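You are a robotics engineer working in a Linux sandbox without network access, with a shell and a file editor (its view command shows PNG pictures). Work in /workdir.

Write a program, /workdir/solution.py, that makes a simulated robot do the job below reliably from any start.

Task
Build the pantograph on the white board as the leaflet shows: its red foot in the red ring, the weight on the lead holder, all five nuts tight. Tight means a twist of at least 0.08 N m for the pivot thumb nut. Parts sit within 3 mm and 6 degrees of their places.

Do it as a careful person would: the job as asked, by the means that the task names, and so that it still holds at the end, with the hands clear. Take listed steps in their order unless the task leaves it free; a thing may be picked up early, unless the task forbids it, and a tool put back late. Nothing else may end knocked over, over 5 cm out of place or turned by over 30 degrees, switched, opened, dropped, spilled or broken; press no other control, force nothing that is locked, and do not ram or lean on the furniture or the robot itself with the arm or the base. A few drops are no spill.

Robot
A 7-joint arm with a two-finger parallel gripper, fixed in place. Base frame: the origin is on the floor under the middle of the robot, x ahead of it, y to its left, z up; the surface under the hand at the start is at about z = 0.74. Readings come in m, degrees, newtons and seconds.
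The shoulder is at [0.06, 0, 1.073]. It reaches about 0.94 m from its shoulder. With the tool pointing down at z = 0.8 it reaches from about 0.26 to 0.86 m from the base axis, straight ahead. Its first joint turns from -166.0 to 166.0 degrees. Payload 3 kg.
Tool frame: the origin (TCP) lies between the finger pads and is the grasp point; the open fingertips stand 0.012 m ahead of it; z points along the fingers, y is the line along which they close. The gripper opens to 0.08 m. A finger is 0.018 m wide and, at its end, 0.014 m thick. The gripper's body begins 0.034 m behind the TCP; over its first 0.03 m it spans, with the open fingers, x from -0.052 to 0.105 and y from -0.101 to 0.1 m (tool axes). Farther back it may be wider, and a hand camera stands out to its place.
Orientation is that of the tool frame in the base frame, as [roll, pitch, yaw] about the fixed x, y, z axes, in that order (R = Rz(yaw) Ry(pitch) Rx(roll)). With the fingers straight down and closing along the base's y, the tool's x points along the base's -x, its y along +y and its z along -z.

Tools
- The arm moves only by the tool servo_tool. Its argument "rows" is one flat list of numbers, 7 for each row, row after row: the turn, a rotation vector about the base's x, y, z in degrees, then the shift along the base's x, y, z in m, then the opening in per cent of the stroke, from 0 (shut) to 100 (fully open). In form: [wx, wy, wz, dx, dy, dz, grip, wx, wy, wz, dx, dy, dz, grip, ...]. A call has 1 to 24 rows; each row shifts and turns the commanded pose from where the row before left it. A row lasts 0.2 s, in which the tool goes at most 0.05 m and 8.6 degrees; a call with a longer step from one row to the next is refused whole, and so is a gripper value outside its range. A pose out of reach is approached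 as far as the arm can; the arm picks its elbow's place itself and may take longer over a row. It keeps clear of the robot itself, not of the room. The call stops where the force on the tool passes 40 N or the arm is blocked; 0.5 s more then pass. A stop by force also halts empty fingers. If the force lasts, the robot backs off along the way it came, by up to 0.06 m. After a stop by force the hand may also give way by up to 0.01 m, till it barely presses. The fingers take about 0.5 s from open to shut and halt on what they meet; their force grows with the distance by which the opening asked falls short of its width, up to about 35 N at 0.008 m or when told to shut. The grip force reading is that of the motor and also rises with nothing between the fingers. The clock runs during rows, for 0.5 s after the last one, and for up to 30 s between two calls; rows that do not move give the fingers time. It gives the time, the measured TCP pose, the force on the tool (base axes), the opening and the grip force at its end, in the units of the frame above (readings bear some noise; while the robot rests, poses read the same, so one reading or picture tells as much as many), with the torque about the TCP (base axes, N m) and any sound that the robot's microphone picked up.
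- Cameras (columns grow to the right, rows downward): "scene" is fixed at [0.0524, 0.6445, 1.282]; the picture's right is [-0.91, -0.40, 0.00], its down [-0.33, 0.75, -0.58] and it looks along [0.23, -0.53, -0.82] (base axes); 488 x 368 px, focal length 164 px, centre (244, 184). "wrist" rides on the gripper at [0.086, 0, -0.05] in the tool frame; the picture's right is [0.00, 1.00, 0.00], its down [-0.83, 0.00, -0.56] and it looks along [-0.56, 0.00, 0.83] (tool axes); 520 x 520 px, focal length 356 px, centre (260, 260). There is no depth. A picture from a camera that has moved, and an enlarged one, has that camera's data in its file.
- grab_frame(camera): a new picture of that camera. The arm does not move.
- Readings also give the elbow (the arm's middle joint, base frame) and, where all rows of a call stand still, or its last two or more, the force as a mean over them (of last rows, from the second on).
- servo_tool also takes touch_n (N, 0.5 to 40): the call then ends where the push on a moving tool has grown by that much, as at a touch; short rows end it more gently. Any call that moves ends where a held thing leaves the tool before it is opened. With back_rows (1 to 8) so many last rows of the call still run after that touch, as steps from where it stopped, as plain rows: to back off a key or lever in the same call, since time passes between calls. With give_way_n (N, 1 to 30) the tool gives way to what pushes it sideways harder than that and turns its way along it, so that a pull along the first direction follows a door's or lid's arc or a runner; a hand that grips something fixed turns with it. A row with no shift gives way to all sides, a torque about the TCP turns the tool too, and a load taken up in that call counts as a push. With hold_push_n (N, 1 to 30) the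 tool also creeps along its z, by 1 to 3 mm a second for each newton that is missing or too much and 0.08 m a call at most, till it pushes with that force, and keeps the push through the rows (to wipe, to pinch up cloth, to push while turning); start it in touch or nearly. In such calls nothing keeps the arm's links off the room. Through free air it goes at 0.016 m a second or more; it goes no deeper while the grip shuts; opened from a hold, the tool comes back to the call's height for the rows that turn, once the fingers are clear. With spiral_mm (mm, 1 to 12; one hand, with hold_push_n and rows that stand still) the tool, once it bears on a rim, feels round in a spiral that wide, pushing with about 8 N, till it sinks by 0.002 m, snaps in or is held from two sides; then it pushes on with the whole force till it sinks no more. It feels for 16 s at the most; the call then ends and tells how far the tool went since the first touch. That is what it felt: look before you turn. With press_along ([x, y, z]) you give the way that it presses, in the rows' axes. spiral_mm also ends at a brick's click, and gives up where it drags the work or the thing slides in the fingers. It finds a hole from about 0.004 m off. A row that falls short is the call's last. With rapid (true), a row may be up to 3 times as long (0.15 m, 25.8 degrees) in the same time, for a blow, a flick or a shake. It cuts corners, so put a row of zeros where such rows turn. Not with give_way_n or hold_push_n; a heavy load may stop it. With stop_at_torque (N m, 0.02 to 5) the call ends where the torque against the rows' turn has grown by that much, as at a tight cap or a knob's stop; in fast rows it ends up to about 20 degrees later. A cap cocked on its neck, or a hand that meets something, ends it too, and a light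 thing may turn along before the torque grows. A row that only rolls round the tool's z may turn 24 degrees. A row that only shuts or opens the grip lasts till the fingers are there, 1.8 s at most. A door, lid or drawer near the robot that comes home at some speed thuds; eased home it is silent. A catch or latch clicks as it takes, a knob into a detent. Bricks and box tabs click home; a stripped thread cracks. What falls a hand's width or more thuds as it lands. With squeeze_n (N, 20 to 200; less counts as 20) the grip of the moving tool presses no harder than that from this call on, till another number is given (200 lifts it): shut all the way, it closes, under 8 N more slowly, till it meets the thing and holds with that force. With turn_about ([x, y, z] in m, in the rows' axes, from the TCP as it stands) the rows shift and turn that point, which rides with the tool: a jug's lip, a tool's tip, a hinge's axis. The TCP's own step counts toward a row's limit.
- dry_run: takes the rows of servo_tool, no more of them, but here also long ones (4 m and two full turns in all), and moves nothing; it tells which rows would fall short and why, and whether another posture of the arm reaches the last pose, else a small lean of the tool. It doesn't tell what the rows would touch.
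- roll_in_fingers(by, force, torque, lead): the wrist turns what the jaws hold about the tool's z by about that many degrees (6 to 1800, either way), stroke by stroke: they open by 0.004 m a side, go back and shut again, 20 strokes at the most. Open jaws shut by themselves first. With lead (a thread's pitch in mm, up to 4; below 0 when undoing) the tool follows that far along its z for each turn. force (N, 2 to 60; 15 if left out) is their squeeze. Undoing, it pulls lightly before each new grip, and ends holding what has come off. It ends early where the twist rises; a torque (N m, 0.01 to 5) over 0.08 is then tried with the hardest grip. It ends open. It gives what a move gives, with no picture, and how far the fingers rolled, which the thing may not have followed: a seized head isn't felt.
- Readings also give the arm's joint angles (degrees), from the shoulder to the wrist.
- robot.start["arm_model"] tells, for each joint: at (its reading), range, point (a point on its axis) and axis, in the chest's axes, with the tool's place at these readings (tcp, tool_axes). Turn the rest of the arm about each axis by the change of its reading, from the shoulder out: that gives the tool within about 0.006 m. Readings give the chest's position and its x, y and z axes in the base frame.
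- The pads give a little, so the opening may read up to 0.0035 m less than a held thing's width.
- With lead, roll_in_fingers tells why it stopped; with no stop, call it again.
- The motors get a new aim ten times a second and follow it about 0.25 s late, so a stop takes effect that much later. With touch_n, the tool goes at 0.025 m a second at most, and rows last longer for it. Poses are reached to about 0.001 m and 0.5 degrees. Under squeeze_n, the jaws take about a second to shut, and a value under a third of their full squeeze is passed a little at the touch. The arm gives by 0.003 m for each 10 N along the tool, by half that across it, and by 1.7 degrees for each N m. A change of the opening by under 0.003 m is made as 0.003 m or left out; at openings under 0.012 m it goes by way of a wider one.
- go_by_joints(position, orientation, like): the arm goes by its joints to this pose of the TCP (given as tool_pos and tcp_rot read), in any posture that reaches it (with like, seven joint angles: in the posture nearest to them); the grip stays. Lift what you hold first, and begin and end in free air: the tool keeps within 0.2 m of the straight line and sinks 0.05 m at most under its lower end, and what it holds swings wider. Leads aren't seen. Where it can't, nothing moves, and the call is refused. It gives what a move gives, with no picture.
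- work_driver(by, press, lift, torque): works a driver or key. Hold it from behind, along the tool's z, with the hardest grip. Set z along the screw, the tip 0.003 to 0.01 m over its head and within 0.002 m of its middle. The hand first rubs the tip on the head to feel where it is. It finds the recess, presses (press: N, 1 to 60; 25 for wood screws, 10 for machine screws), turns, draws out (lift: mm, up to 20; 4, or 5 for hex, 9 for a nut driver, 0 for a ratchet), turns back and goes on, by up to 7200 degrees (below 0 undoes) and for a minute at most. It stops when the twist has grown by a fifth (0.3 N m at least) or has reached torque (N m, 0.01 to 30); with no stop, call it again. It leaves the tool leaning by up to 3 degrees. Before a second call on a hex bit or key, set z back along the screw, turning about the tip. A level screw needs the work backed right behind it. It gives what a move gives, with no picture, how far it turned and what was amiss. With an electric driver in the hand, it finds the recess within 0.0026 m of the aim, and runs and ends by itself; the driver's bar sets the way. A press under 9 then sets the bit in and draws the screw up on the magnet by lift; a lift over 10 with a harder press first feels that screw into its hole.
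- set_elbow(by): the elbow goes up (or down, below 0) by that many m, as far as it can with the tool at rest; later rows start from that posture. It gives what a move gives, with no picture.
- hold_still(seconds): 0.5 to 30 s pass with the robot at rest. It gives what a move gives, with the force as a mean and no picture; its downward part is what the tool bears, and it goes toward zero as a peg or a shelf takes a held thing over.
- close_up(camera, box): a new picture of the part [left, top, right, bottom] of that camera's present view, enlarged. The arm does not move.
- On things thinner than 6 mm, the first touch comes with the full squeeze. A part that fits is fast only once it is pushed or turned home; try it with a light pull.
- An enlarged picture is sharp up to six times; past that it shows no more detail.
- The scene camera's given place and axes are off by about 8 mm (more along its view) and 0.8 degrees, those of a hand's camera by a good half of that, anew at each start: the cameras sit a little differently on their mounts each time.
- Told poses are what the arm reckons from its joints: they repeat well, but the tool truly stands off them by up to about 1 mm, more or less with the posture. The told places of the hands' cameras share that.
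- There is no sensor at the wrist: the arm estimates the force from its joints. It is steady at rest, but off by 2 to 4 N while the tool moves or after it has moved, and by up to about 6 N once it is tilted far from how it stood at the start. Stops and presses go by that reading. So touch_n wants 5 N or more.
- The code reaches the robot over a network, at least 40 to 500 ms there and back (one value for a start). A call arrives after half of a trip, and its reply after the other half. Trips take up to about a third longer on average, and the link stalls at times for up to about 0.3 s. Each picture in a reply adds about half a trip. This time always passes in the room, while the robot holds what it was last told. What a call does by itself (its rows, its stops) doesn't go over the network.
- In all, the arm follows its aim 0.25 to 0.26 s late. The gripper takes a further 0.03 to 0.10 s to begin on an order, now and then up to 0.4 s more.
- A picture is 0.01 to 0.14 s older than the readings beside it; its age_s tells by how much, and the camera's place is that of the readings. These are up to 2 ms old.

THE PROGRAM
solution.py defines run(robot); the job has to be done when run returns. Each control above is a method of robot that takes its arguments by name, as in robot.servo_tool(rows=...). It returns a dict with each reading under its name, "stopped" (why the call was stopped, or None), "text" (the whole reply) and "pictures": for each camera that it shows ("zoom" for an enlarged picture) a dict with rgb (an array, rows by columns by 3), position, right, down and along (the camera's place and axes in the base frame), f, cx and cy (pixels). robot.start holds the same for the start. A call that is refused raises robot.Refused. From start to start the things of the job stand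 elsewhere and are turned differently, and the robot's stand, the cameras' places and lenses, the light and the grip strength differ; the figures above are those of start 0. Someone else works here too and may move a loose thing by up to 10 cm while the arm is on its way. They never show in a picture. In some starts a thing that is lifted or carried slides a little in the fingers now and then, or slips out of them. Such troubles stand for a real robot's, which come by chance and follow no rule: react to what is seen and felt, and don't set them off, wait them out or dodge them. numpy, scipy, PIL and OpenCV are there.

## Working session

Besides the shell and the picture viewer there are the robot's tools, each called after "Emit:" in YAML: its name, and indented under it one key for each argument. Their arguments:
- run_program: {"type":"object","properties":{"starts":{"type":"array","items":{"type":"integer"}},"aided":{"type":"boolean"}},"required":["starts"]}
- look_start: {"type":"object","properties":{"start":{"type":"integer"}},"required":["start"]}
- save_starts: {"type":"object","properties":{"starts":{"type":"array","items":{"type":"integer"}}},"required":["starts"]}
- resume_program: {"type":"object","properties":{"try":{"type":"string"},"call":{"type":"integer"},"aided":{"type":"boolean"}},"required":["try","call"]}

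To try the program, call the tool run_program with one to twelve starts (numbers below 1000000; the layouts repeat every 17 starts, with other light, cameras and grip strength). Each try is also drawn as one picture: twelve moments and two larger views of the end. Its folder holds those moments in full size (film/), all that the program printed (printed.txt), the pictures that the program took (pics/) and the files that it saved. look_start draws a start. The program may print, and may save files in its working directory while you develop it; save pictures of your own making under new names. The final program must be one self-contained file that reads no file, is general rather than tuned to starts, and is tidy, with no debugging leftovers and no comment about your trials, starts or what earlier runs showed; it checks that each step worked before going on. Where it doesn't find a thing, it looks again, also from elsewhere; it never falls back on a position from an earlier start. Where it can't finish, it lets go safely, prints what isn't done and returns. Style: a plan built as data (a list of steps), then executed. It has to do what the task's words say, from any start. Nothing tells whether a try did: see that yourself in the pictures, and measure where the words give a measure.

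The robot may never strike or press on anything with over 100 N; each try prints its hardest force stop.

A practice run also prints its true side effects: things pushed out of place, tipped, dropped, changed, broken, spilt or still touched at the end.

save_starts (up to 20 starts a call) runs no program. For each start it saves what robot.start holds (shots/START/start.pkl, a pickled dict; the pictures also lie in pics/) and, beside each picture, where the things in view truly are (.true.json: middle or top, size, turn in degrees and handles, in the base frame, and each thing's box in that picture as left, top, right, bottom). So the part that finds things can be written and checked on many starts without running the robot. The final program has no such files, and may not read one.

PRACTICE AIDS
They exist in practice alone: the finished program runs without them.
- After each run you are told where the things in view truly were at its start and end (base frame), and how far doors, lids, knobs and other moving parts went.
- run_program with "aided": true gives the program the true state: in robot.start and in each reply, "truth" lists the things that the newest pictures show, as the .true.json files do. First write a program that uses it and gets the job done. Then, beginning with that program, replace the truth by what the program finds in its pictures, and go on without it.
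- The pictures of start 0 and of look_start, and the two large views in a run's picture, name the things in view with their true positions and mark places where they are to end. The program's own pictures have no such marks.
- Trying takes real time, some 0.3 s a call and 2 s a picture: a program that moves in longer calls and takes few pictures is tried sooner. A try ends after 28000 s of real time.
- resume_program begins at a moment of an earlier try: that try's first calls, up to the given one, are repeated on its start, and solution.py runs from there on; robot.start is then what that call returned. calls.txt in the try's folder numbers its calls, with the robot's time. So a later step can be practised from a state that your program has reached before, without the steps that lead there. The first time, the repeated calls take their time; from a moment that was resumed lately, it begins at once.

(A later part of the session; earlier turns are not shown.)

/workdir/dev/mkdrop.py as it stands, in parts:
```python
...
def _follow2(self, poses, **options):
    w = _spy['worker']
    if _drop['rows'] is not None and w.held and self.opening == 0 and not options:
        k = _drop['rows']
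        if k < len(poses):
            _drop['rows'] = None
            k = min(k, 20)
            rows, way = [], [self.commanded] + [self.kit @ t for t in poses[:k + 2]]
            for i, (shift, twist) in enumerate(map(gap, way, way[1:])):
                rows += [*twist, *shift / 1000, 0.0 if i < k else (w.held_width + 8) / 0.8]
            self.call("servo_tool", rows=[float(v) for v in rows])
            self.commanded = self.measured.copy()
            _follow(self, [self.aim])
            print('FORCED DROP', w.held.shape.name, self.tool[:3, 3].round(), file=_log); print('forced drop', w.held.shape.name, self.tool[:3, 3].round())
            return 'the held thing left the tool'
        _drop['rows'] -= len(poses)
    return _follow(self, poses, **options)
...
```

```bash
cd /workdir; cp -r dev/src tmp/src_029; ls runs/029_start67 | grep -v '^[or][0-9]' ; for s in 67 70 51; do echo == $s; grep -v '^   #' runs/029_start$s/trace.txt | awk '/STEP bars straight/{p=1} p' | cut -c1-170; done
```

```text
calls.txt
film
film.png
pics
printed.txt
solution.py
trace.txt
== 67
STEP bars straight on their outline
registered [ 0.29  0.19 -0.  ]
160 review long pale bar fit 0.85 at [-155.2  -74.9    8. ] yaw 48.61 tilt 0.1 d [-0.08 -2.2  -0.13] [ 0.06  0.06 -1.16] ERR [ 0.1 -1.3 -0.8] yaw 0.56 tilt 0
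161 review short pale bar fit 0.84 at [  0.6 -76.    8. ] yaw 47.60 tilt 0.2 d [-0.42 -3.42 -0.18] [-0.15  0.19 -2.17] ERR [ 0.3 -0.9 -0.9] yaw 0.55 tilt 1
162 review long dark bar fit 0.87 at [  5.  105.2  19. ] yaw -50.45 tilt 0.1 d [5.46 0.44 0.25] [-0.09 -0.11 -0.68] ERR [ 0.3 -1.1 -0.4] yaw -0.50 tilt 0
163 review short dark bar fit 0.89 at [ -0.2 -75.1  19. ] yaw 129.41 tilt 0.1 d [-0.1   0.62 -0.1 ] [ -0.15   0.   179.18] ERR [-0.6  0.  -0.8] yaw -0.65 tilt 0
164 review nut fit 0.00 at [-162.2  -80.6   15. ] yaw -0.00 tilt 0.2 d [-7.19 -5.62 -0.  ] [ 0.17  0.02 -0.  ] ERR [-7.1 -6.5 -0.2] tilt 0 turn -83.0
165 review nut fit 0.94 at [-75.6  15.8  26. ] yaw -0.03 tilt 0.3 d [ 1.89 -0.82 -0.  ] [ 0.19 -0.22 -0.03] ERR [ 0.4 -0.7 -0.2] tilt 0 turn -14.0
166 review nut fit 0.97 at [  4.3 105.7  26. ] yaw 0.00 tilt 0.3 d [ 4.27 -2.58 -0.03] [ 0.14 -0.22  0.  ] ERR [ 0.4 -0.7 -0.2] tilt 0 turn -141.0
167 review nut fit 0.95 at [82.4 12.6 25.9] yaw 0.00 tilt 0.5 d [ 4.95 -4.06 -0.08] [0.41 0.26 0.  ] ERR [ 0.7 -0.5 -0.3] tilt 1 turn 156.0
168 review nut fit 0.94 at [  0.8 -76.   25.9] yaw -0.00 tilt 0.1 d [ 0.79 -1.03 -0.11] [ 0.03 -0.07 -0.  ] ERR [ 1.  -1.4 -0.3] tilt 1 turn -131.0
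aside [4.63 5.68 1.85 1.48]
169 before grasp long pale bar fit 0.66 at [-156.2  -74.     8. ] yaw 48.39 tilt 0.1 d [0.   0.85 0.01] [-0.   -0.   -0.22] ERR [-0.5 -0.8 -0.8] yaw 0.34 tilt 0
registered [0.83 0.55 0.  ]
170 review long pale bar fit 0.83 at [-155.   -74.4    8. ] yaw 49.35 tilt 0.1 d [ 0.44 -0.53 -0.13] [ 0.06  0.06 -0.42] ERR [ 1.4 -0.6 -0.8] yaw 0.23 tilt 0
171 review short pale bar fit 0.92 at [  0.5 -75.5   8. ] yaw 49.22 tilt 0.2 d [-0.06 -1.27 -0.21] [-0.15  0.19 -0.55] ERR [ 1.8 -0.9 -0.9] yaw 0.10 tilt 0
172 review long dark bar fit 0.93 at [  1.9 107.4  19. ] yaw -50.22 tilt 0.1 d [ 1.86 -0.07  0.22] [-0.09 -0.1  -0.45] ERR [ 1.2 -1.1  0.5] yaw -0.35 tilt 0
173 review short dark bar fit 0.89 at [  0.4 -75.5  19. ] yaw 129.74 tilt 0.1 d [ 0.66  0.51 -0.1 ] [ -0.15   0.   179.52] ERR [ 1.3 -0.7  0.2] yaw -0.38 tilt 0
174 review nut fit 0.85 at [-155.3  -74.9   15. ] yaw 0.01 tilt 0.2 d [-0.27  0.13 -0.04] [ 0.18 -0.04  0.01] ERR [ 0.5 -0.  -0.2] tilt 0 turn -83.0
175 review nut fit 0.89 at [-76.9  16.8  25.9] yaw 2.94 tilt 0.3 d [ 0.62  0.2  -0.13] [ 0.18 -0.26  2.94] ERR [ 1.4 -0.4 -0.3] tilt 0 turn -13.0
176 review nut fit 0.90 at [  1.6 108.2  25.9] yaw 1.99 tilt 0.2 d [ 1.6  -0.09 -0.07] [ 0.05 -0.19  1.99] ERR [ 1.5  0.9 -0.2] tilt 0 turn -140.0
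177 review nut fit 0.92 at [79.1 16.  26. ] yaw 0.01 tilt 0.4 d [ 1.67 -0.64  0.02] [0.38 0.24 0.01] ERR [ 1.8 -0.2 -0.2] tilt 0 turn 158.0
178 review nut fit 0.93 at [  0.4 -75.2  25.9] yaw -1.17 tilt 0.1 d [ 0.43 -0.22 -0.12] [ 0.02 -0.07 -1.17] ERR [ 0.7 -0.7 -0.3] tilt 0 turn -129.0
aside [1.41 1.84 1.   1.02]
179 before grasp short pale bar fit 0.96 at [  0.  -75.1   8.1] yaw 49.36 tilt 0.2 d [-0.    0.77  0.14] [ 0.   -0.01  0.14] ERR [ 1.3 -0.4 -0.8] yaw 0.24 tilt 0
registered [0.21 0.15 0.  ]
180 review long pale bar fit 0.83 at [-155.2  -74.6    8. ] yaw 49.39 tilt 0.1 d [ 0.18 -0.35 -0.12] [ 0.06  0.06 -0.38] ERR [ 1.3 -0.5 -0.8] yaw 0.25 tilt 0
181 review short pale bar fit 0.92 at [  0.4 -75.8   8. ] yaw 49.38 tilt 0.2 d [-0.37 -1.25 -0.2 ] [-0.15  0.19 -0.39] ERR [ 1.8 -1.  -0.9] yaw 0.23 tilt 0
182 review long dark bar fit 0.94 at [  2.  107.2  19. ] yaw -50.20 tilt 0.1 d [ 2.1  -0.02  0.23] [-0.08 -0.11 -0.43] ERR [ 1.7 -1.1  0.5] yaw -0.34 tilt 0
183 review short dark bar fit 0.86 at [  2.1 -77.6  19. ] yaw 129.82 tilt 0.1 d [ 3.27  0.35 -0.09] [ -0.15   0.   179.59] ERR [ 3.1 -2.7  0.2] yaw -0.33 tilt 0
184 review nut fit 0.84 at [-155.3  -75.1   15. ] yaw 0.02 tilt 0.2 d [-0.31 -0.17 -0.03] [ 0.19 -0.09  0.02] ERR [ 0.7 -0.1 -0.2] tilt 0 turn -83.0
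185 review nut fit 0.94 at [-76.9  16.6  25.9] yaw 3.02 tilt 0.4 d [ 0.55 -0.07 -0.07] [ 0.16 -0.34  3.02] ERR [ 1.5 -0.5 -0.2] tilt 0 turn -13.0
186 review nut fit 0.90 at [  1.4 108.   25.9] yaw 1.77 tilt 0.2 d [ 1.35 -0.22 -0.13] [-0.01 -0.19  1.77] ERR [ 1.5  0.9 -0.3] tilt 0 turn -140.0
187 review nut fit 0.92 at [78.9 16.  26. ] yaw 0.01 tilt 0.4 d [ 1.42 -0.65 -0.  ] [0.35 0.22 0.01] ERR [ 1.8 -0.1 -0.2] tilt 0 turn 158.0
188 review nut fit 0.93 at [  0.4 -75.5  25.9] yaw -2.13 tilt 0.1 d [ 0.42 -0.48 -0.13] [ 0.02 -0.09 -2.13] ERR [ 0.9 -0.8 -0.3] tilt 0 turn -129.0
aside [1.15 1.65 0.91 0.78]
STEP lead holder in the sleeve
189 inspect lead holder fit 0.79 at [-315.8  109.1   -9.6] yaw 0.00 tilt 0.5 ERR [ 1.7 -0.4  0.2] tilt 0
190 before grasp lead holder fit 0.87 at [-315.5  108.9   -9.5] yaw 0.00 tilt 0.4 d [ 0.23 -0.34  0.13] [ 0.13 -0.01 -0.  ] ERR [ 2.  -0.8  0.4] tilt 0
191 in hand lead holder fit 0.81 at [-317.2  110.9   36. ] yaw 119.52 tilt 1.9 d [ 1.24 -0.02  0.34] [ 0.42 -2.13  0.01] ERR [0.7 0.8 0.8] tilt 0
192 seat sleeve fit 0.98 at [154.6 -77.5   0.9] yaw 0.00 tilt 0.1 d [-0.44 -2.4   0.87] [-0.08  0.    0.  ]
193 in hand lead holder fit 0.86 at [155.3 -80.7  49.5] yaw 105.00 tilt 1.9 d [-1.22  0.08  0.02] [ 0.07  1.96 -0.  ] ERR [ 0.7 -1.5  1.3] tilt 2
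hover miss [ 0.46  0.18 40.74] [ 0.02 -0.07  0.1 ]
lowered 1.44
194 seated lead holder fit 0.77 at [154.  -76.7   0.3] yaw 105.00 tilt 0.2 d [0.84 0.24 0.27] [0.15 0.05 0.  ] ERR [ 0.4 -1.   0.1] tilt 0
STEP weight on the lead holder
195 inspect weight fit 0.75 at [329.2 158.  -10. ] yaw 0.00 tilt 0.0 ERR [ 1.4 -0.8 -0.2] tilt 0
196 before grasp weight fit 0.91 at [328.2 157.8  -9.9] yaw -0.00 tilt 0.0 d [-1.08 -0.22  0.08] [-0. -0. -0.] ERR [ 0.4 -1.  -0.1] tilt 0
197 in hand weight fit 0.99 at [328.1 156.7   8.6] yaw 90.01 tilt 1.6 d [-0.23 -0.01  0.61] [ 0.08  1.26 -0.  ] ERR [ 0.3 -2.   0.4] tilt 2
198 seat lead holder's top fit 0.83 at [154.5 -77.2   1.3] yaw -0.00 tilt 0.0 d [-0.5  -2.24  1.33] [ 0.05 -0.02 -0.  ]
199 in hand weight fit 0.89 at [153.4 -69.6 102.6] yaw 90.09 tilt 24.6 d [ 9.27  0.84 10.32] [-0.92 24.64  0.24] ERR [ 0.3  7.9 13.9] tilt 1
200 in hand weight fit 0.58 at [154.4 -74.4  93.3] yaw 89.97 tilt 5.6 d [3.35 0.43 0.85] [-0.39  5.63  0.03] ERR [-0.8  4.7 17. ] tilt 23
201 in hand weight fit 0.79 at [152.9 -68.2  94.1] yaw 90.01 tilt 6.2 d [8.19 1.47 1.04] [ 0.3  -6.16  0.02] ERR [-2.2 11.1 18.8] tilt 29
TROUBLE the hand did not get there: out of reach
STEP weight on the lead holder
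202 seat lead holder's top fit 0.64 at [156.3 -76.1   0.6] yaw -0.00 tilt 0.1 d [ 1.4  -1.11  0.65] [-0.01  0.1   0.  ]
203 in hand weight fit 0.48 at [155.8 -82.6  77.1] yaw 75.15 tilt 13.9 d [ -5.4   -1.07 -16.77] [ 1.64 14.17 -0.2 ] ERR [0.5 7.9 0.8] tilt 23
TROUBLE the weight is not seen in the fingers
STEP weight on the lead holder
204 find seated weight fit 0.26 at [157.  -75.5  57.8] yaw 0.00 tilt 0.1 ERR [-234.5   71.7   67.6] tilt 0
205 inspect weight fit 0.89 at [ 391.5 -148.   -10. ] yaw -0.00 tilt 0.0 ERR [ 0.1 -0.8 -0.2] tilt 0
206 before grasp weight fit 0.95 at [ 391.3 -147.8   -9.9] yaw -0.00 tilt 0.0 d [-0.28  0.28  0.11] [-0.01 -0.03 -0.  ] ERR [-0.2 -0.5 -0.1] tilt 0
207 in hand weight fit 0.97 at [ 391.  -147.6    8.4] yaw -0.07 tilt 0.1 d [-0.18 -0.01  0.46] [-0.05 -0.13 -0.  ] ERR [-0.5 -0.4  0.2] tilt 0
208 seat lead holder's top fit 0.83 at [156.9 -76.4   1. ] yaw 0.00 tilt 0.1 d [ 2.05 -1.41  1.05] [ 0.04  0.1  -0.  ]
209 in hand weight fit 0.91 at [156.8 -76.2  92.1] yaw 90.26 tilt 0.0 d [-0.08  0.03  0.03] [-0.02 -0.08 -0.  ] ERR [ 0.9 -1.3 -0.1] tilt 0
hover miss [-0.13  0.28 25.11] [0.   0.2  0.26]
lowered 1.0
210 seated weight fit 0.94 at [157.6 -75.5  58.3] yaw 90.00 tilt 0.8 d [ 1.01 -0.61  0.84] [0.47 0.6  0.  ] ERR [-0.3 -1.1  0.2] tilt 1
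STEP everything in its place
registered [-0.99  0.17 -0.  ]
211 review long pale bar fit 0.79 at [-155.5  -74.3    8. ] yaw 48.79 tilt 0.1 d [ 0.16 -1.26 -0.13] [ 0.06  0.06 -0.98] ERR [ 0.3 -0.4 -0.8] yaw -0.27 tilt 0
212 review short pale bar fit 0.93 at [  0.5 -76.6   8. ] yaw 48.76 tilt 0.2 d [-0.9  -2.45 -0.2 ] [-0.15  0.19 -1.01] ERR [ 0.8 -1.2 -0.9] yaw 0.71 tilt 0
213 review long dark bar fit 0.92 at [  2.7 105.9  19. ] yaw -49.56 tilt 0.1 d [3.45 0.99 0.23] [-0.09 -0.11  0.21] ERR [ 0.9 -1.2  0.6] yaw -0.62 tilt 0
214 review short dark bar fit 0.91 at [  1.3 -75.7  19. ] yaw 130.08 tilt 0.1 d [ 1.33  0.72 -0.11] [ -0.15   0.   179.85] ERR [ 0.4 -0.1  0.2] yaw 0.02 tilt 0
215 review nut fit 0.90 at [-155.2  -75.    14.9] yaw 0.03 tilt 0.3 d [-0.24 -0.02 -0.05] [ 0.2  -0.19  0.03] ERR [-0.1 -0.  -0.2] tilt 0 turn -83.0
216 review nut fit 0.86 at [-76.1  16.   25.9] yaw 2.98 tilt 0.4 d [ 1.38 -0.62 -0.06] [ 0.13 -0.4   2.99] ERR [ 0.6 -0.3 -0.2] tilt 0 turn -13.0
217 review nut fit 0.90 at [  3.3 106.6  25.9] yaw 1.71 tilt 0.2 d [ 3.3  -1.6  -0.09] [-0.09 -0.17  1.71] ERR [ 1.6  0.5 -0.3] tilt 0 turn -141.0
218 review nut fit 0.95 at [80.7 14.5 26. ] yaw 0.01 tilt 0.4 d [ 3.22 -2.11 -0.05] [0.32 0.2  0.01] ERR [ 1.2  0.2 -0.2] tilt 0 turn 157.0
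219 review nut fit 0.96 at [  0.8 -75.6  25.9] yaw -3.85 tilt 0.1 d [ 0.75 -0.58 -0.1 ] [ 0.03 -0.12 -3.85] ERR [ 1.  -0.  -0.3] tilt 0 turn -130.0
220 review lead holder fit 0.62 at [157.3 -74.8   0. ] yaw 105.00 tilt 0.2 d [2.38 0.3  0.01] [  0.07   0.17 105.  ] ERR [-0.8  0.7 -0.2] tilt 1
221 review weight fit 0.95 at [159.5 -75.6  57.7] yaw 89.48 tilt 0.8 d [ 4.51 -0.53  0.22] [-0.12  0.87 89.47] ERR [ 0.7 -0.8 -0.5] tilt 1
aside [3.32 3.5  1.43 0.88]
222 before grasp long pale bar fit 0.95 at [-154.9  -74.9    8. ] yaw 48.85 tilt 0.1 d [ 0.   -0.71  0.04] [-0.   -0.02  0.06] ERR [ 0.8 -0.8 -0.8] yaw -0.20 tilt 0
registered [ 0.98 -0.07  0.  ]
223 review long pale bar fit 0.81 at [-155.5  -74.4    8. ] yaw 49.53 tilt 0.1 d [ 0.17  0.22 -0.12] [ 0.06  0.06 -0.25] ERR [ 0.9 -0.2 -0.8] yaw -0.56 tilt 0
224 review short pale bar fit 0.92 at [  0.1 -76.1   8. ] yaw 49.29 tilt 0.2 d [-0.76 -1.3  -0.2 ] [-0.15  0.19 -0.49] ERR [ 1.6 -1.1 -0.9] yaw 0.20 tilt 0
225 review long dark bar fit 0.91 at [  0.9 106.9  19. ] yaw -49.31 tilt 0.1 d [1.57 0.75 0.23] [-0.09 -0.11  0.46] ERR [ 1.9 -1.4  0.5] yaw -0.40 tilt 0
226 review short dark bar fit 0.91 at [  0.8 -75.2  19. ] yaw 130.24 tilt 0.1 d [ 0.62  0.49 -0.1 ] [   0.15   -0.   -179.98] ERR [ 1.5 -0.5  0.2] yaw 0.15 tilt 0
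227 review nut fit 0.85 at [-155.5  -74.9   15. ] yaw 0.04 tilt 0.3 d [-0.5   0.1  -0.04] [ 0.22 -0.25  0.04] ERR [ 0.6  0.1 -0.2] tilt 0 turn -83.0
228 review nut fit 0.93 at [-77.5  17.   25.9] yaw 2.95 tilt 0.5 d [-0.11  0.32 -0.09] [ 0.11 -0.48  2.95] ERR [ 0.8 -0.1 -0.3] tilt 0 turn -13.0
229 review nut fit 0.89 at [  0.6 108.6  25.9] yaw 1.03 tilt 0.2 d [ 0.55  0.39 -0.13] [-0.14 -0.17  1.03] ERR [ 2.   0.2 -0.3] tilt 0 turn -140.0
230 review nut fit 0.92 at [78.9 16.  26. ] yaw 0.01 tilt 0.3 d [ 1.47 -0.65 -0.02] [0.29 0.18 0.01] ERR [ 1.8  0.1 -0.2] tilt 0 turn 158.0
231 review nut fit 0.94 at [  0.3 -75.4  26. ] yaw -3.85 tilt 0.1 d [ 0.25 -0.41 -0.01] [ 0.09 -0.11 -3.85] ERR [ 0.7 -0.6 -0.2] tilt 0 turn -129.0
232 review lead holder fit 0.57 at [155.5 -72.3   0. ] yaw 105.00 tilt 0.1 d [0.58 2.78 0.01] [  0.08   0.15 105.  ] ERR [-0.2  1.6 -0.2] tilt 2
233 review weight fit 0.93 at [157.9 -73.2  57.6] yaw 87.84 tilt 0.9 d [2.95 1.84 0.1 ] [-0.23  0.94 87.84] ERR [ 2.2 -0.8 -0.6] tilt 2
aside [0.74 1.8  1.72 0.51]
== 70
STEP bars straight on their outline
registered [ 1.13  1.52 -0.  ]
154 review long pale bar fit 0.78 at [-155.5  -74.4    8. ] yaw 48.77 tilt 0.2 d [ 0.05 -1.34  0.36] [ 0.02 -0.17 -1.  ] ERR [-1.4  0.8  0.1] yaw -0.24 tilt 0
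155 review short pale bar fit 0.86 at [  0.4 -76.1   8. ] yaw 48.45 tilt 0.9 d [-0.67 -2.44  0.93] [-0.07 -0.89 -1.33] ERR [-0.7  0.3  0.7] yaw 0.44 tilt 0
156 review long dark bar fit 0.86 at [  4.3 105.8  19. ] yaw -50.41 tilt 0.2 d [4.57 0.39 0.33] [-0.04 -0.15 -0.63] ERR [-0.5  0.4  1.1] yaw -0.41 tilt 0
157 review short dark bar fit 0.81 at [ -0.3 -74.9  19. ] yaw 129.37 tilt 0.8 d [-0.19  0.69  0.87] [  1.31   0.02 179.14] ERR [-1.4  1.7  1.6] yaw 0.37 tilt 0
158 review nut fit 0.83 at [-155.8  -75.2   14.9] yaw 0.03 tilt 0.6 d [-0.73 -0.24 -0.05] [0.53 0.28 0.03] ERR [-1.4  0.3  0.2] tilt 0 turn 48.0
159 review nut fit 0.92 at [-76.5  16.2  25.9] yaw -0.58 tilt 0.3 d [ 1.03 -0.45 -0.1 ] [ 0.32 -0.06 -0.58] ERR [-1.4  1.2  0.1] tilt 0 turn -162.0
160 review nut fit 0.96 at [  3. 107.  26.] yaw 0.01 tilt 0.6 d [ 2.97 -1.29 -0.01] [ 0.56 -0.09  0.01] ERR [-1.1  1.4  0.2] tilt 0 turn -118.0
161 review nut fit 0.95 at [81.2 13.9 26. ] yaw 0.03 tilt 0.8 d [ 3.77 -2.77 -0.01] [0.8  0.24 0.03] ERR [0.1 1.  0.2] tilt 0 turn -125.0
162 review nut fit 0.91 at [  0.3 -75.3  26. ] yaw 0.00 tilt 0.3 d [ 0.24 -0.38 -0.  ] [ 0.29 -0.15  0.  ] ERR [-0.3  0.8  0.2] tilt 0 turn 62.0
aside [3.44 3.82 1.72 1.58]
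163 before grasp long pale bar fit 0.94 at [-155.6  -74.4    8. ] yaw 48.82 tilt 0.2 d [-0.    0.14  0.02] [-0.   -0.01  0.05] ERR [-1.5  0.9  0.1] yaw -0.18 tilt 0
registered [ 1.08 -0.14  0.  ]
164 review long pale bar fit 0.81 at [-155.6  -74.4    8. ] yaw 49.40 tilt 0.2 d [0.06 0.03 0.36] [ 0.02 -0.17 -0.37] ERR [-0.6  0.9  0.1] yaw 0.34 tilt 0
165 review short pale bar fit 0.89 at [  0.5 -75.3   8. ] yaw 49.45 tilt 0.9 d [ 0.03 -0.87  0.94] [-0.08 -0.89 -0.33] ERR [0.3 1.  0.7] yaw 0.38 tilt 0
166 review long dark bar fit 0.93 at [  1.9 107.8  19. ] yaw -50.27 tilt 0.1 d [1.5  0.15 0.32] [-0.04 -0.14 -0.5 ] ERR [-0.1  1.   1. ] yaw -0.33 tilt 0
167 review short dark bar fit 0.94 at [  0.2 -75.   19. ] yaw 129.80 tilt 0.8 d [0.17 0.65 0.87] [  1.31   0.01 179.57] ERR [0.5 0.6 1.6] yaw -0.26 tilt 0
168 review nut fit 0.84 at [-155.4  -74.8   15. ] yaw -0.86 tilt 0.6 d [-0.34  0.17 -0.03] [ 0.56  0.22 -0.86] ERR [-0.1  0.7  0.2] tilt 0 turn 48.0
169 review nut fit 0.93 at [-77.4  17.1  25.9] yaw -3.42 tilt 0.3 d [ 0.08  0.46 -0.07] [ 0.32 -0.12 -3.42] ERR [-0.5  1.3  0.2] tilt 0 turn -162.0
170 review nut fit 0.92 at [  0.8 108.7  25.9] yaw 3.01 tilt 0.5 d [ 0.82  0.36 -0.06] [ 0.5  -0.09  3.01] ERR [-0.7  1.5  0.2] tilt 0 turn -118.0
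171 review nut fit 0.92 at [78.6 16.4 26. ] yaw 0.03 tilt 0.8 d [ 1.16 -0.34  0.05] [0.77 0.28 0.03] ERR [0.7 1.1 0.3] tilt 0 turn -123.0
172 review nut fit 0.94 at [  0.1 -74.8  26. ] yaw -1.29 tilt 0.4 d [ 0.04  0.12 -0.03] [ 0.36 -0.16 -1.28] ERR [-0.2  0.5  0.2] tilt 0 turn 64.0
aside [0.81 1.21 1.18 1.09]
STEP lead holder in the sleeve
173 inspect lead holder fit 0.75 at [-316.5  109.   -10. ] yaw 0.00 tilt 0.6 ERR [-0.7  0.5  0.2] tilt 0
174 before grasp lead holder fit 0.86 at [-316.2  108.5   -9.8] yaw 0.00 tilt 0.5 d [ 0.28 -0.62  0.16] [ 0.13 -0.01 -0.  ] ERR [-0.4 -0.1  0.4] tilt 0
175 in hand lead holder fit 0.77 at [-317.6  110.8   35.9] yaw 120.10 tilt 1.3 d [1.83 0.33 1.11] [ 0.64 -1.86  0.01] ERR [-1.7  2.   1.1] tilt 0
176 seat sleeve fit 0.98 at [154.9 -77.1   1.2] yaw 0.00 tilt 0.0 d [-0.12 -2.07  1.2 ] [0.   0.02 0.  ]
177 in hand lead holder fit 0.85 at [157.5 -79.6  49.7] yaw 134.96 tilt 1.9 d [-1.59 -0.1   0.14] [-0.22  1.91  0.  ] ERR [-0.1 -0.   1.9] tilt 1
hover miss [ 0.07  0.29 39.69] [ 0.03 -0.17 -0.03]
lowered 1.0
178 seated lead holder fit 0.74 at [154.7 -76.6   0.6] yaw 135.00 tilt 0.7 d [-0.12 -0.48  0.62] [ 0.35 -0.64 -0.  ] ERR [0.1 0.5 0.8] tilt 2
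STEP weight on the lead holder
179 inspect weight fit 0.87 at [358.    4.2 -10. ] yaw -0.00 tilt 0.0 ERR [-0.  -0.   0.2] tilt 0
180 before grasp weight fit 0.94 at [357.7   4.3  -9.8] yaw -0.00 tilt 0.0 d [-0.22  0.06  0.24] [ 0.02 -0.02 -0.  ] ERR [-0.2  0.   0.5] tilt 0
181 in hand weight fit 0.96 at [357.9   3.8   8.5] yaw 74.84 tilt 0.1 d [-0.6   0.31  0.49] [ 0.05 -0.59  0.  ] ERR [-0.8  0.3  0.7] tilt 0
182 seat lead holder's top fit 0.71 at [155.  -77.5   1.1] yaw 0.00 tilt 0.5 d [ 0.57 -2.58  1.12] [0.02 0.46 0.  ]
183 in hand weight fit 0.92 at [156.  -77.5  91.5] yaw 105.01 tilt 0.5 d [-0.08 -0.01 -0.  ] [ 0.07 -0.56  0.  ] ERR [-0.5 -0.2  0.7] tilt 1
hover miss [-0.29 -0.2  26.11] [-0.3  -0.25  0.01]
lowered 1.0
184 seated weight fit 0.99 at [155.9 -77.3  58.8] yaw 104.99 tilt 1.1 d [ 0.08 -0.52  1.34] [ 1.05 -0.46 -0.  ] ERR [-0.5 -0.   1.1] tilt 2
STEP everything in its place
registered [ 0.03 -0.13  0.  ]
185 review long pale bar fit 0.81 at [-155.6  -74.4    8. ] yaw 49.45 tilt 0.2 d [0.06 0.11 0.36] [ 0.02 -0.17 -0.32] ERR [-0.6  0.9  0.1] yaw 0.35 tilt 0
186 review short pale bar fit 0.89 at [  0.5 -75.3   8. ] yaw 49.59 tilt 0.9 d [ 0.02 -0.8   0.93] [-0.08 -0.89 -0.18] ERR [0.2 0.9 0.7] yaw 0.49 tilt 0
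187 review long dark bar fit 0.92 at [  1.9 107.8  19. ] yaw -50.24 tilt 0.1 d [1.5  0.16 0.31] [-0.04 -0.14 -0.47] ERR [-0.1  0.8  1. ] yaw -0.35 tilt 0
188 review short dark bar fit 0.93 at [  0.1 -74.7  19. ] yaw 129.95 tilt 0.8 d [-0.07  0.59  0.87] [  1.31   0.01 179.72] ERR [0.3 0.6 1.6] yaw -0.15 tilt 0
189 review nut fit 0.84 at [-155.5  -74.9   14.9] yaw -1.53 tilt 0.6 d [-0.45  0.07 -0.09] [ 0.57  0.19 -1.53] ERR [-0.2  0.6  0.1] tilt 0 turn 48.0
190 review nut fit 0.93 at [-77.4  17.1  25.9] yaw -4.04 tilt 0.4 d [ 0.03  0.42 -0.08] [ 0.32 -0.2  -4.04] ERR [-0.5  1.2  0.1] tilt 0 turn -162.0
191 review nut fit 0.92 at [  0.7 108.6  25.9] yaw 2.86 tilt 0.4 d [ 0.68  0.35 -0.09] [ 0.41 -0.06  2.86] ERR [-0.7  1.4  0.1] tilt 0 turn -118.0
192 review nut fit 0.91 at [78.6 16.5 26. ] yaw 0.13 tilt 0.8 d [ 1.18 -0.21  0.02] [0.74 0.32 0.13] ERR [0.8 1.  0.2] tilt 0 turn -123.0
193 review nut fit 0.97 at [  0.1 -74.9  25.9] yaw -3.28 tilt 0.4 d [ 0.08  0.08 -0.13] [ 0.34 -0.16 -3.28] ERR [-0.2  0.3  0.1] tilt 0 turn 64.0
194 review lead holder fit 0.65 at [154.  -75.9   0. ] yaw 135.00 tilt 0.7 d [-0.43 -1.01  0.  ] [  0.91   0.14 135.  ] ERR [-0.7  1.1  0.2] tilt 2
195 review weight fit 0.96 at [157.2 -76.7  57.6] yaw 105.00 tilt 1.3 d [ 2.28 -1.72  0.1 ] [  1.32   0.65 105.  ] ERR [ 0.7  0.4 -0.2] tilt 2
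aside [0.78 0.99 1.15 0.88]
== 51
STEP bars straight on their outline
registered [ 0.28  0.67 -0.  ]
162 review long pale bar fit 0.80 at [-154.9  -73.9    8. ] yaw 48.42 tilt 0.1 d [ 0.86 -2.2  -0.13] [-0.03  0.06 -1.35] ERR [-1.  -0.5 -1.1] yaw 0.43 tilt 0
163 review short pale bar fit 0.79 at [  1.  -75.9   8. ] yaw 47.73 tilt 0.3 d [-0.07 -3.47 -0.2 ] [-0.18  0.2  -2.04] ERR [-0.3 -1.2 -1.2] yaw 0.74 tilt 1
164 review long dark bar fit 0.72 at [  4.1 105.4  19. ] yaw -50.28 tilt 0.7 d [4.72 0.2  1.47] [-0.06 -0.68 -0.51] ERR [-2.  -0.5  0.5] yaw -0.28 tilt 0
165 review short dark bar fit 0.85 at [-76.8  17.8  19. ] yaw -50.25 tilt 0.1 d [-0.47  0.84 -0.07] [-0.03  0.06 -0.47] ERR [-2.3  0.6 -1.1] yaw -0.24 tilt 0
166 review nut fit 0.82 at [-155.4  -75.1   15. ] yaw 0.03 tilt 0.3 d [-0.37 -0.1  -0.02] [0.29 0.07 0.03] ERR [-1.2 -1.7 -0.5] tilt 0 turn 91.0
167 review nut fit 0.90 at [-75.6  16.   25.9] yaw -0.32 tilt 0.4 d [ 1.86 -0.63 -0.06] [ 0.28 -0.23 -0.32] ERR [-1.3 -0.4 -0.6] tilt 0 turn -25.0
168 review nut fit 0.94 at [  4.2 105.8  25.9] yaw -0.00 tilt 0.3 d [ 4.15 -2.46 -0.06] [ 0.23 -0.2  -0.  ] ERR [-1.5 -0.4 -0.6] tilt 0 turn 121.0
169 review nut fit 0.94 at [82.6 12.8 25.9] yaw 0.00 tilt 0.4 d [ 5.03 -3.82 -0.06] [ 0.36 -0.2   0.  ] ERR [-0.2 -0.7 -0.6] tilt 1 turn 82.0
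170 review nut fit 0.88 at [  1.  -75.8  26. ] yaw -0.00 tilt 0.2 d [ 0.95 -0.77  0.03] [ 0.15 -0.11 -0.  ] ERR [-0.4 -0.9 -0.5] tilt 1 turn 59.0
aside [5.02 5.59 1.27 1.33]
171 before grasp long pale bar fit 0.89 at [-154.6  -74.1    8. ] yaw 48.53 tilt 0.0 d [-0.   -0.12  0.05] [-0.   -0.02  0.11] ERR [-0.9 -0.6 -1.1] yaw 0.54 tilt 0
registered [0.33 0.09 0.  ]
172 review long pale bar fit 0.79 at [-154.7  -74.2    8. ] yaw 49.48 tilt 0.0 d [ 0.86 -0.31 -0.08] [-0.03  0.04 -0.29] ERR [-0.7 -0.6 -1.1] yaw 0.45 tilt 0
173 review short pale bar fit 0.83 at [ -0.1 -76.5   8. ] yaw 49.40 tilt 0.3 d [-1.2  -1.27 -0.21] [-0.18  0.2  -0.38] ERR [-1.  -2.  -1.2] yaw 0.36 tilt 0
174 review long dark bar fit 0.74 at [  0.2 108.5  18.9] yaw -50.02 tilt 0.7 d [-0.16 -0.21  1.34] [-0.06 -0.67 -0.25] ERR [-1.6 -0.5  1.3] yaw -0.05 tilt 0
175 review short dark bar fit 0.88 at [-76.5  16.6  19. ] yaw -49.80 tilt 0.1 d [ 0.72  0.72 -0.07] [-0.03  0.06 -0.03] ERR [-0.6 -1.  -0.1] yaw 0.17 tilt 0
176 review nut fit 0.80 at [-155.2  -75.    15. ] yaw 0.03 tilt 0.3 d [-0.23 -0.03 -0.02] [0.33 0.01 0.03] ERR [-0.8 -1.4 -0.5] tilt 0 turn 91.0
177 review nut fit 0.91 at [-77.3  17.2  26. ] yaw -0.41 tilt 0.4 d [ 0.21  0.51 -0.02] [ 0.27 -0.24 -0.41] ERR [-1.2 -0.5 -0.5] tilt 0 turn -24.0
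178 review nut fit 0.93 at [  0.6 108.5  26.1] yaw -0.00 tilt 0.3 d [0.56 0.23 0.05] [ 0.22 -0.15 -0.  ] ERR [-0.4 -0.5 -0.5] tilt 0 turn 122.0
179 review nut fit 0.93 at [78.9 16.1 26. ] yaw -0.01 tilt 0.4 d [ 1.41 -0.51 -0.04] [ 0.33 -0.17 -0.01] ERR [-0.6 -0.2 -0.5] tilt 0 turn 84.0
180 review nut fit 0.88 at [  0.7 -75.1  26.1] yaw -0.01 tilt 0.2 d [ 0.64 -0.1   0.06] [ 0.17 -0.13 -0.01] ERR [ 0.3 -0.9 -0.4] tilt 0 turn 61.0
aside [0.91 1.65 0.72 0.75]
181 before grasp short pale bar fit 0.97 at [ -0.3 -76.3   8.1] yaw 49.47 tilt 0.3 d [0.   0.35 0.15] [-0.   -0.    0.07] ERR [-1.3 -1.7 -1.1] yaw 0.44 tilt 0
registered [0.19 0.48 0.  ]
182 review long pale bar fit 0.79 at [-154.8  -74.1    8. ] yaw 49.62 tilt 0.0 d [ 0.87  0.13 -0.07] [-0.03  0.03 -0.15] ERR [-0.8  0.2 -1.1] yaw 0.61 tilt 0
183 review short pale bar fit 0.67 at [ -0.9 -75.8   8. ] yaw 49.45 tilt 0.3 d [-1.19 -0.19 -0.21] [-0.18  0.2  -0.32] ERR [-0.9 -1.5 -1.2] yaw -0.56 tilt 0
184 review long dark bar fit 0.79 at [  0.5 109.   19. ] yaw -50.22 tilt 0.7 d [-0.38 -0.05  1.39] [-0.06 -0.67 -0.45] ERR [-1.5  0.2  1.4] yaw -0.23 tilt 0
185 review short dark bar fit 0.87 at [-76.9  17.2  19. ] yaw -49.95 tilt 0.1 d [-0.07  0.7  -0.07] [-0.03  0.06 -0.18] ERR [-0.9  0.1 -0.1] yaw 0.04 tilt 0
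186 review nut fit 0.78 at [-155.3  -74.8   15. ] yaw 0.03 tilt 0.3 d [-0.34  0.17 -0.02] [ 0.34 -0.06  0.03] ERR [-0.6 -0.8 -0.5] tilt 0 turn 91.0
187 review nut fit 0.91 at [-77.3  17.2  26. ] yaw -2.56 tilt 0.4 d [ 0.11  0.54 -0.04] [ 0.25 -0.3  -2.56] ERR [-1.2 -0.1 -0.6] tilt 0 turn -24.0
188 review nut fit 0.85 at [  0.8 108.7  25.9] yaw 1.66 tilt 0.2 d [ 0.76  0.43 -0.1 ] [ 0.18 -0.11  1.66] ERR [-0.1  0.2 -0.6] tilt 0 turn 122.0
189 review nut fit 0.93 at [78.1 16.8 26. ] yaw -0.08 tilt 0.3 d [ 0.6   0.14 -0.02] [ 0.31 -0.12 -0.08] ERR [ 0.2 -0.5 -0.5] tilt 0 turn 85.0
190 review nut fit 0.90 at [  0.  -74.8  26. ] yaw -0.16 tilt 0.2 d [ 0.03  0.15 -0.03] [ 0.19 -0.15 -0.16] ERR [-0.1 -0.2 -0.5] tilt 0 turn 61.0
aside [0.44 0.52 0.98 0.88]
STEP lead holder in the sleeve
191 inspect lead holder fit 0.45 at [-310.3  102.   -11.4] yaw 0.29 tilt 8.3 ERR [ 1.5 -3.9 -2.4] tilt 0
stock [('weight', 0.9, -440, -213), ('washer', 0.8, -347, -213), ('washer', 0.8, -328, -213), ('weight', 0.7, -505, -213), ('weight', 0.7, 112, -211), ('weight', 0.9, -11
stock [('weight', 1.2, 335, 75), ('weight', 0.8, -475, 113), ('lead holder', 0.3, -315, 110)]
stock [('weight', 1.4, 336, 74), ('weight', 0.9, -419, -214), ('lead holder', 0.3, -315, 110)]
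192 inspect lead holder fit 0.66 at [-316.4  110.1   -9.4] yaw 0.00 tilt 1.1 ERR [-0.5 -0.7  0. ] tilt 0
193 before grasp lead holder fit 0.85 at [-316.1  109.6   -9.3] yaw 0.00 tilt 0.8 d [ 0.03 -0.47  0.16] [-0.01 -0.27 -0.  ] ERR [-0.4 -1.2  0.2] tilt 0
194 in hand lead holder fit 0.82 at [-316.9  111.    35.3] yaw 125.29 tilt 1.8 d [ 1.2  -0.1   0.32] [-0.51 -1.09 -0.  ] ERR [-1.6  0.2 -0.2] tilt 0
195 seat sleeve fit 0.95 at [155.  -75.9   0.2] yaw -0.00 tilt 0.1 d [ 0.01 -0.87  0.2 ] [-0.09  0.08 -0.  ]
196 in hand lead holder fit 0.87 at [155.2 -75.3  49.5] yaw 104.94 tilt 0.3 d [ 0.98 -0.05  0.49] [-0.12 -0.43 -0.  ] ERR [-0.6  2.   1. ] tilt 2
hover miss [ 0.37 -0.21 40.08] [-0.07 -0.16 -0.06]
lowered 1.0
197 seated lead holder fit 0.74 at [155.  -77.7   0.1] yaw 105.00 tilt 0.9 d [-1.47 -0.18  0.14] [ 0.8  0.4 -0. ] ERR [-1.   0.9 -0.4] tilt 2
STEP weight on the lead holder
198 inspect weight fit 0.61 at [334.7  74.9 -10. ] yaw -0.00 tilt 0.0 ERR [-1.3  0.3 -0.5] tilt 0
199 before grasp weight fit 0.90 at [335.1  74.5  -9.9] yaw -0.00 tilt 0.0 d [ 0.4  -0.36  0.08] [-0.01  0.   -0.  ] ERR [-0.9 -0.  -0.4] tilt 0
200 in hand weight fit 0.96 at [335.1  73.9   8.8] yaw 90.06 tilt 0.3 d [-0.4  -0.04  0.7 ] [ 0.06 -0.13  0.  ] ERR [-0.9 -0.6  0.3] tilt 0
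201 seat lead holder's top fit 0.56 at [155.9 -77.8   0.5] yaw 0.00 tilt 0.3 d [ 0.52 -2.7   0.46] [-0.06 -0.31  0.  ]
202 in hand weight fit 0.89 at [155.6 -77.8  91.8] yaw 104.77 tilt 0.8 d [ 0.2  -0.03 -0.11] [-0.02 -0.37 -0.  ] ERR [-0.2 -0.4  0.3] tilt 1
hover miss [ 0.34 -0.05 25.71] [ 0.33  0.1  -0.23]
lowered 1.0
203 seated weight fit 0.93 at [155.6 -77.5  58.4] yaw 105.02 tilt 1.5 d [ 0.29 -0.16  0.89] [0.27 1.51 0.02] ERR [-0.1 -1.3 -0.1] tilt 2
STEP everything in its place
registered [ 0.16 -0.3   0.  ]
204 review long pale bar fit 0.76 at [-154.9  -74.5    8. ] yaw 49.15 tilt 0.0 d [ 0.42 -1.03 -0.07] [-0.03  0.03 -0.62] ERR [-0.7 -0.2 -1.1] yaw -0.08 tilt 0
205 review short pale bar fit 0.92 at [  0.3 -75.6   8. ] yaw 48.83 tilt 0.3 d [-0.25 -1.63 -0.21] [-0.18  0.2  -0.94] ERR [-0.6 -0.7 -1.2] yaw 0.60 tilt 0
206 review long dark bar fit 0.82 at [  2.7 107.   19. ] yaw -50.46 tilt 0.7 d [ 2.6  -0.18  1.43] [-0.06 -0.67 -0.69] ERR [-0.8  0.1  1.4] yaw 0.31 tilt 0
207 review short dark bar fit 0.79 at [-76.1  16.7  19. ] yaw -49.89 tilt 0.1 d [ 0.89  1.02 -0.07] [-0.03  0.06 -0.11] ERR [-0.  -0.6 -0.1] yaw -0.11 tilt 0
208 review nut fit 0.81 at [-155.1  -75.4   15. ] yaw 0.00 tilt 0.4 d [-0.1  -0.41 -0.05] [ 0.38 -0.13  0.  ] ERR [-0.5 -1.1 -0.6] tilt 0 turn 91.0
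209 review nut fit 0.91 at [-76.3  16.2  25.9] yaw -6.08 tilt 0.4 d [ 1.11 -0.49 -0.05] [ 0.22 -0.35 -6.08] ERR [-0.6 -0.4 -0.6] tilt 0 turn -25.0
210 review nut fit 0.83 at [  2.5 107.1  25.9] yaw 1.57 tilt 0.2 d [ 2.45 -1.11 -0.11] [ 0.14 -0.08  1.57] ERR [ 0.1  0.5 -0.6] tilt 0 turn 121.0
211 review nut fit 0.94 at [80.  15.1 26. ] yaw -0.08 tilt 0.3 d [ 2.47 -1.53  0.01] [ 0.29 -0.08 -0.08] ERR [ 0.1 -0.6 -0.5] tilt 0 turn 83.0
212 review nut fit 0.94 at [  0.4 -75.   26.1] yaw -0.16 tilt 0.3 d [ 0.42 -0.07  0.07] [ 0.19 -0.18 -0.16] ERR [ 0.1 -0.7 -0.4] tilt 0 turn 60.0
213 review lead holder fit 0.67 at [153.5 -76.    0. ] yaw 105.00 tilt 0.9 d [-0.97 -0.51  0.  ] [  0.2    1.02 105.  ] ERR [-2.6  1.7 -0.5] tilt 2
214 review weight fit 0.86 at [156.7 -76.5  57.6] yaw 102.56 tilt 1.6 d [ 1.65 -1.32  0.1 ] [ -1.33   1.31 102.55] ERR [ 0.8 -1.1 -0.9] tilt 2
aside [2.33 2.61 1.62 1.14]
215 before grasp long pale bar fit 0.83 at [-154.8  -74.6    8. ] yaw 49.14 tilt 0.0 d [-0.   -0.17  0.06] [-0.   -0.03 -0.02] ERR [-0.6 -0.4 -1. ] yaw -0.09 tilt 0
registered [-0.47 -0.23 -0.  ]
216 review long pale bar fit 0.78 at [-155.1  -74.3    8. ] yaw 49.26 tilt 0.0 d [ 0.42 -0.55 -0.  ] [-0.03  0.   -0.52] ERR [-0.9 -1.1 -1. ] yaw 0.16 tilt 0
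217 review short pale bar fit 0.79 at [  0.4 -75.7   8. ] yaw 48.95 tilt 0.3 d [-0.26 -1.6  -0.21] [-0.18  0.2  -0.82] ERR [-1.  -0.9 -1.2] yaw -0.14 tilt 0
218 review long dark bar fit 0.78 at [  1.9 107.2  19. ] yaw -50.27 tilt 0.7 d [ 1.96 -0.26  1.4 ] [-0.06 -0.67 -0.5 ] ERR [-0.4 -0.9  1.4] yaw -0.36 tilt 0
219 review short dark bar fit 0.84 at [-75.8  16.9  19. ] yaw -50.39 tilt 0.1 d [ 0.86  0.87 -0.07] [-0.03  0.06 -0.62] ERR [-0.6 -1.  -0.1] yaw -0.48 tilt 0
220 review nut fit 0.84 at [-155.2  -75.    15. ] yaw 0.02 tilt 0.5 d [-0.18 -0.04 -0.03] [ 0.42 -0.19  0.02] ERR [-0.9 -1.3 -0.5] tilt 0 turn 91.0
221 review nut fit 0.90 at [-76.9  17.   25.9] yaw -6.06 tilt 0.4 d [ 0.54  0.33 -0.06] [ 0.23 -0.33 -6.06] ERR [-1.  -0.7 -0.6] tilt 0 turn -24.0
222 review nut fit 0.93 at [  1.4 108.   26. ] yaw 1.57 tilt 0.1 d [ 1.41 -0.26  0.03] [ 0.1  -0.08  1.57] ERR [-0.3 -0.3 -0.5] tilt 0 turn 122.0
223 review nut fit 0.93 at [79.7 15.4 25.9] yaw -0.09 tilt 0.3 d [ 2.18 -1.29 -0.06] [ 0.27 -0.06 -0.09] ERR [-0.7 -0.4 -0.6] tilt 0 turn 84.0
224 review nut fit 0.88 at [  0.4 -75.   26. ] yaw -0.17 tilt 0.3 d [ 0.33 -0.01  0.03] [ 0.19 -0.2  -0.17] ERR [-0.2 -0.8 -0.5] tilt 0 turn 60.0
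225 review lead holder fit 0.62 at [152.  -75.2   0. ] yaw 105.00 tilt 0.9 d [-2.47  0.34 -0.  ] [  0.19   1.05 105.  ] ERR [-3.   1.3 -0.5] tilt 2
226 review weight fit 0.67 at [155.5 -76.1  57.6] yaw 100.89 tilt 1.7 d [ 0.45 -0.95  0.08] [ -1.39   1.31 100.88] ERR [ 0.7 -0.6 -0.9] tilt 2
aside [1.63 2.45 1.29 1.51]
```

```bash
cd /workdir && awk '/STEP nut tight on the left/{p=1} /STEP nut tight on the top/{p=0} p' runs/029_start68/trace.txt | tail -42 | sed -e "s/servo_tool //; s/'squeeze_n': 25, //; s/stopped in row/row/; s/the commanded pose is now the measured one//" | cut -c1-210; grep -h '^twist' runs/029_start*/trace.txt | awk '{print $2}' | sort -n | uniq -c | tr '\n' ' '
```

```text
092 seated nut fit 0.89 at [-77.3  17.5  28.1] yaw -0.00 tilt 0.6 d [ 0.05 -0.45  2.13] [-0.16  0.54  0.  ] ERR [-0.6 -0.1 -0. ] tilt 0 turn -130.0
   # 437 665.1 {'rows': 15} [-77.3  18.   45.3] h-70.7 l0.4 F [0.4, -0.1, -1.1] T [-0.07, 0.06, -0.16] w 0.0349 0.0 q 27 26 -172 
093 seated nut fit 0.91 at [-77.   17.6  28.2] yaw -0.00 tilt 0.2 d [ 0.22 -0.03  2.16] [ 0.19 -0.07 -0.  ] ERR [-0.4 -0.2  0. ] tilt 0 turn -130.0
bias (-0.16-0.08j) (-0.06+0.16j)
   # 439 666.2 {'rows': 1} [-76.6  17.4  44.4] h-71.1 l0.2 F [1.4, 1.2, -1.0] T [-0.1, 0.06, 0.06] w 0.0349 0.1 q 27 26 -171 
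stroke 3 2.16
   # 440 670.3 {'rows': 15, 'stop_at_torque': 0.16} [-76.9  17.5  43.2] h14.0 l0.3 F [0.9, -0.5, -0.2] T [0.06, -0.06, -0.04] w 0.0216 23.4 q 81 -25 67 
   # 441 671.4 {'rows': 1} [-77.   17.6  43.2] h14.1 l0.3 F [1.1, -0.2, -0.4] T [0.08, -0.03, -0.03] w 0.0347 0.0 q 81 -25 67 
094 seated nut fit 0.91 at [-76.7  17.3  27.1] yaw -0.00 tilt 0.4 d [ 0.4  -0.18  1.07] [-0.14  0.41 -0.  ] ERR [ 0.  -0.3 -0.1] tilt 0 turn -53.0
   # 443 675.4 {'rows': 15} [-77.4  17.4  44.7] h-70.8 l0.1 F [1.3, 0.9, 1.4] T [-0.08, 0.03, -0.09] w 0.0347 0.0 q 27 26 -172 
095 seated nut fit 0.89 at [-77.3  17.5  27.6] yaw 0.00 tilt 0.2 d [-0.6   0.11  1.63] [ 0.16 -0.01  0.  ] ERR [-0.6 -0.2  0.5] tilt 0 turn -53.0
bias (-0.13-0.12j) (0.14-0.43j)
   # 445 676.6 {'rows': 1} [-77.5  16.8  43.7] h-71.2 l0.1 F [1.4, 1.2, 1.4] T [-0.14, -0.02, -0.05] w 0.0347 0.0 q 27 26 -171 
   # 446 677.4 {'rows': 1} [-77.4  16.8  43.8] h-71.2 l0.1 F [1.4, 1.1, 1.3] T [-0.13, -0.02, -0.06] w 0.0347 0.1 q 27 26 -171 
stroke 4 1.63
   # 447 682.3 {'rows': 15, 'stop_at_torque': 0.16} [-77.5  17.2  42.9] h13.9 l0.2 F [3.0, 0.7, -0.9] T [-0.23, 0.1, -0.1] w 0.0216 24.1 q 81 -26 67 
   # 448 683.5 {'rows': 1} [-77.5  17.4  43. ] h14.0 l0.2 F [2.8, 1.1, -0.8] T [-0.22, 0.13, -0.09] w 0.0347 0.1 q 81 -26 66 
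096 seated nut fit 0.90 at [-77.7  16.9  26.1] yaw -0.00 tilt 0.4 d [-0.38 -0.51  0.14] [-0.11  0.39 -0.  ] ERR [ 0.5 -0.7 -0. ] tilt 0 turn 37.0
   # 450 687.7 {'rows': 15} [-77.2  17.2  43.1] h-70.5 l0.2 F [0.9, 0.1, 0.4] T [-0.08, 0.02, -0.02] w 0.0347 0.1 q 26 26 -172 
097 seated nut fit 0.91 at [-78.   17.   26.6] yaw -0.00 tilt 0.3 d [-0.44  0.04  0.57] [ 0.21 -0.13 -0.  ] ERR [ 0.  -0.7  0.4] tilt 0 turn 37.0
bias (-0.08-0.15j) (0.12-0.3j)
   # 452 688.9 {'rows': 1} [-77.9  17.5  43.1] h-70.9 l0.1 F [0.9, 0.4, 0.4] T [-0.1, -0.01, 0.03] w 0.0347 0.0 q 26 26 -171 
stroke 5 0.57
   # 453 691.4 {'rows': 15, 'stop_at_torque': 0.16} [-77.6  17.1  41.6] h-151.2 l0.3 F [-0.5, 1.4, 0.6] T [-0.05, 0.05, -0.02] w 0.0229 23.7 q 42 12 -102 row 8: the torque grew by the amount asked; 
   # 454 692.5 {'rows': 1} [-77.3  16.9  41.6] h-151.2 l0.3 F [0.3, 1.1, -1.1] T [-0.12, 0.02, -0.05] w 0.0349 0.1 q 41 12 -102 
098 seated nut fit 0.90 at [-78.2  16.2  26.3] yaw -0.00 tilt 0.3 d [-0.13 -0.81  0.27] [ 0.03 -0.27 -0.  ] ERR [-0.1 -0.1  0.1] tilt 0 turn -25.0
   # 456 694.7 {'rows': 6} [-77.2  17.1  43.2] h-70.3 l0.3 F [1.8, 0.5, -1.4] T [0.0, 0.16, 0.04] w 0.0349 0.0 q 26 26 -172 
099 seated nut fit 0.92 at [-77.9  16.3  26.2] yaw -0.00 tilt 0.2 d [0.24 0.04 0.15] [ 0.22 -0.03 -0.  ] ERR [ 0.2 -0.   0. ] tilt 0 turn -25.0
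bias (-0.04-0.14j) (0.16+0.1j)
   # 458 695.9 {'rows': 1} [-77.4  15.8  42.3] h-71.1 l0.3 F [0.3, -0.4, -0.8] T [-0.01, 0.0, -0.09] w 0.0349 0.1 q 26 26 -172 
stroke 6 0.15
   # 459 697.7 {'rows': 23, 'stop_at_torque': 0.13} [-77.4  15.8  42.3] h-73.0 l0.3 F [0.3, 0.8, -0.8] T [0.01, 0.08, -0.14] w 0.0231 25.0 q 26 26 -170 row 4: the torque grew by the amount asked; 
   # 460 699.4 {'rows': 5} [-77.2  15.7  42.3] h-76.8 l0.3 F [0.9, -0.6, 0.2] T [-0.02, 0.08, 0.02] w 0.0231 24.7 q 27 26 -166 
   # 461 700.4 {'rows': 1} [-77.2  15.7  42.2] h-76.8 l0.3 F [0.6, -0.2, 0.1] T [-0.02, 0.1, -0.13] w 0.0353 0.1 q 27 26 -166 
twist 0.15 h -76.8
   # 462 701.7 {'rows': 3} [-77.7  15.8  42.7] h-62.3 l0.2 F [0.4, 0.4, 1.1] T [-0.04, 0.05, -0.06] w 0.0353 0.0 q 24 29 -179 
   # 463 702.9 {'rows': 23, 'stop_at_torque': 0.13} [-77.2  15.8  42.5] h-62.9 l0.2 F [0.2, 0.0, 0.4] T [-0.08, 0.01, 0.14] w 0.0227 23.8 q 24 28 -178 row 1: the torque grew by the amount asked; 
   # 464 704.5 {'rows': 5} [-76.5  15.5  42.6] h-66.2 l0.2 F [0.7, -0.6, -0.5] T [-0.16, 0.08, 0.26] w 0.0227 24.0 q 25 28 -175 
   # 465 705.6 {'rows': 1} [-77.2  16.   42.3] h-66.7 l0.2 F [-0.1, 1.3, -0.5] T [-0.17, -0.03, 0.07] w 0.0347 0.1 q 25 28 -175 
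twist 0.19 h -66.7
TIGHT ERR [-1.3 -0.   0. ] tilt 0 turn -33.0
   # 467 707.5 {'rows': 5} [-77.7  15.6  88. ] h-66.4 l0.1 F [0.1, 0.9, 0.2] T [-0.13, -0.09, 0.01] w 0.0347 0.1 q 21 32 -178 
      1 -0.11       1 -0.06       2 -0.04       1 -0.03       1 -0.02      11 -0.01      44 0.0      49 0.01      30 0.02       1 0.03       1 0.04       5 0.06       1 0.07       3 0.08       3 0.09       6 0.1       8 0.11       6 0.12       5 0.13      13 0.14       2 0.15       3 0.16       2 0.17       4 0.18       5 0.19       3 0.21       4 0.22       3 0.23       5 0.24       5 0.25       1 0.26       6 0.27       3 0.28       5 0.29       4 0.3       8 0.31       6 0.32       4 0.33       5 0.34       7 0.35       4 0.36       1 0.37       2 0.38       5 0.39       3 0.4       2 0.41       1 0.42       1 0.43       2 0.44       1 0.45       1 0.47       1 0.48 
```

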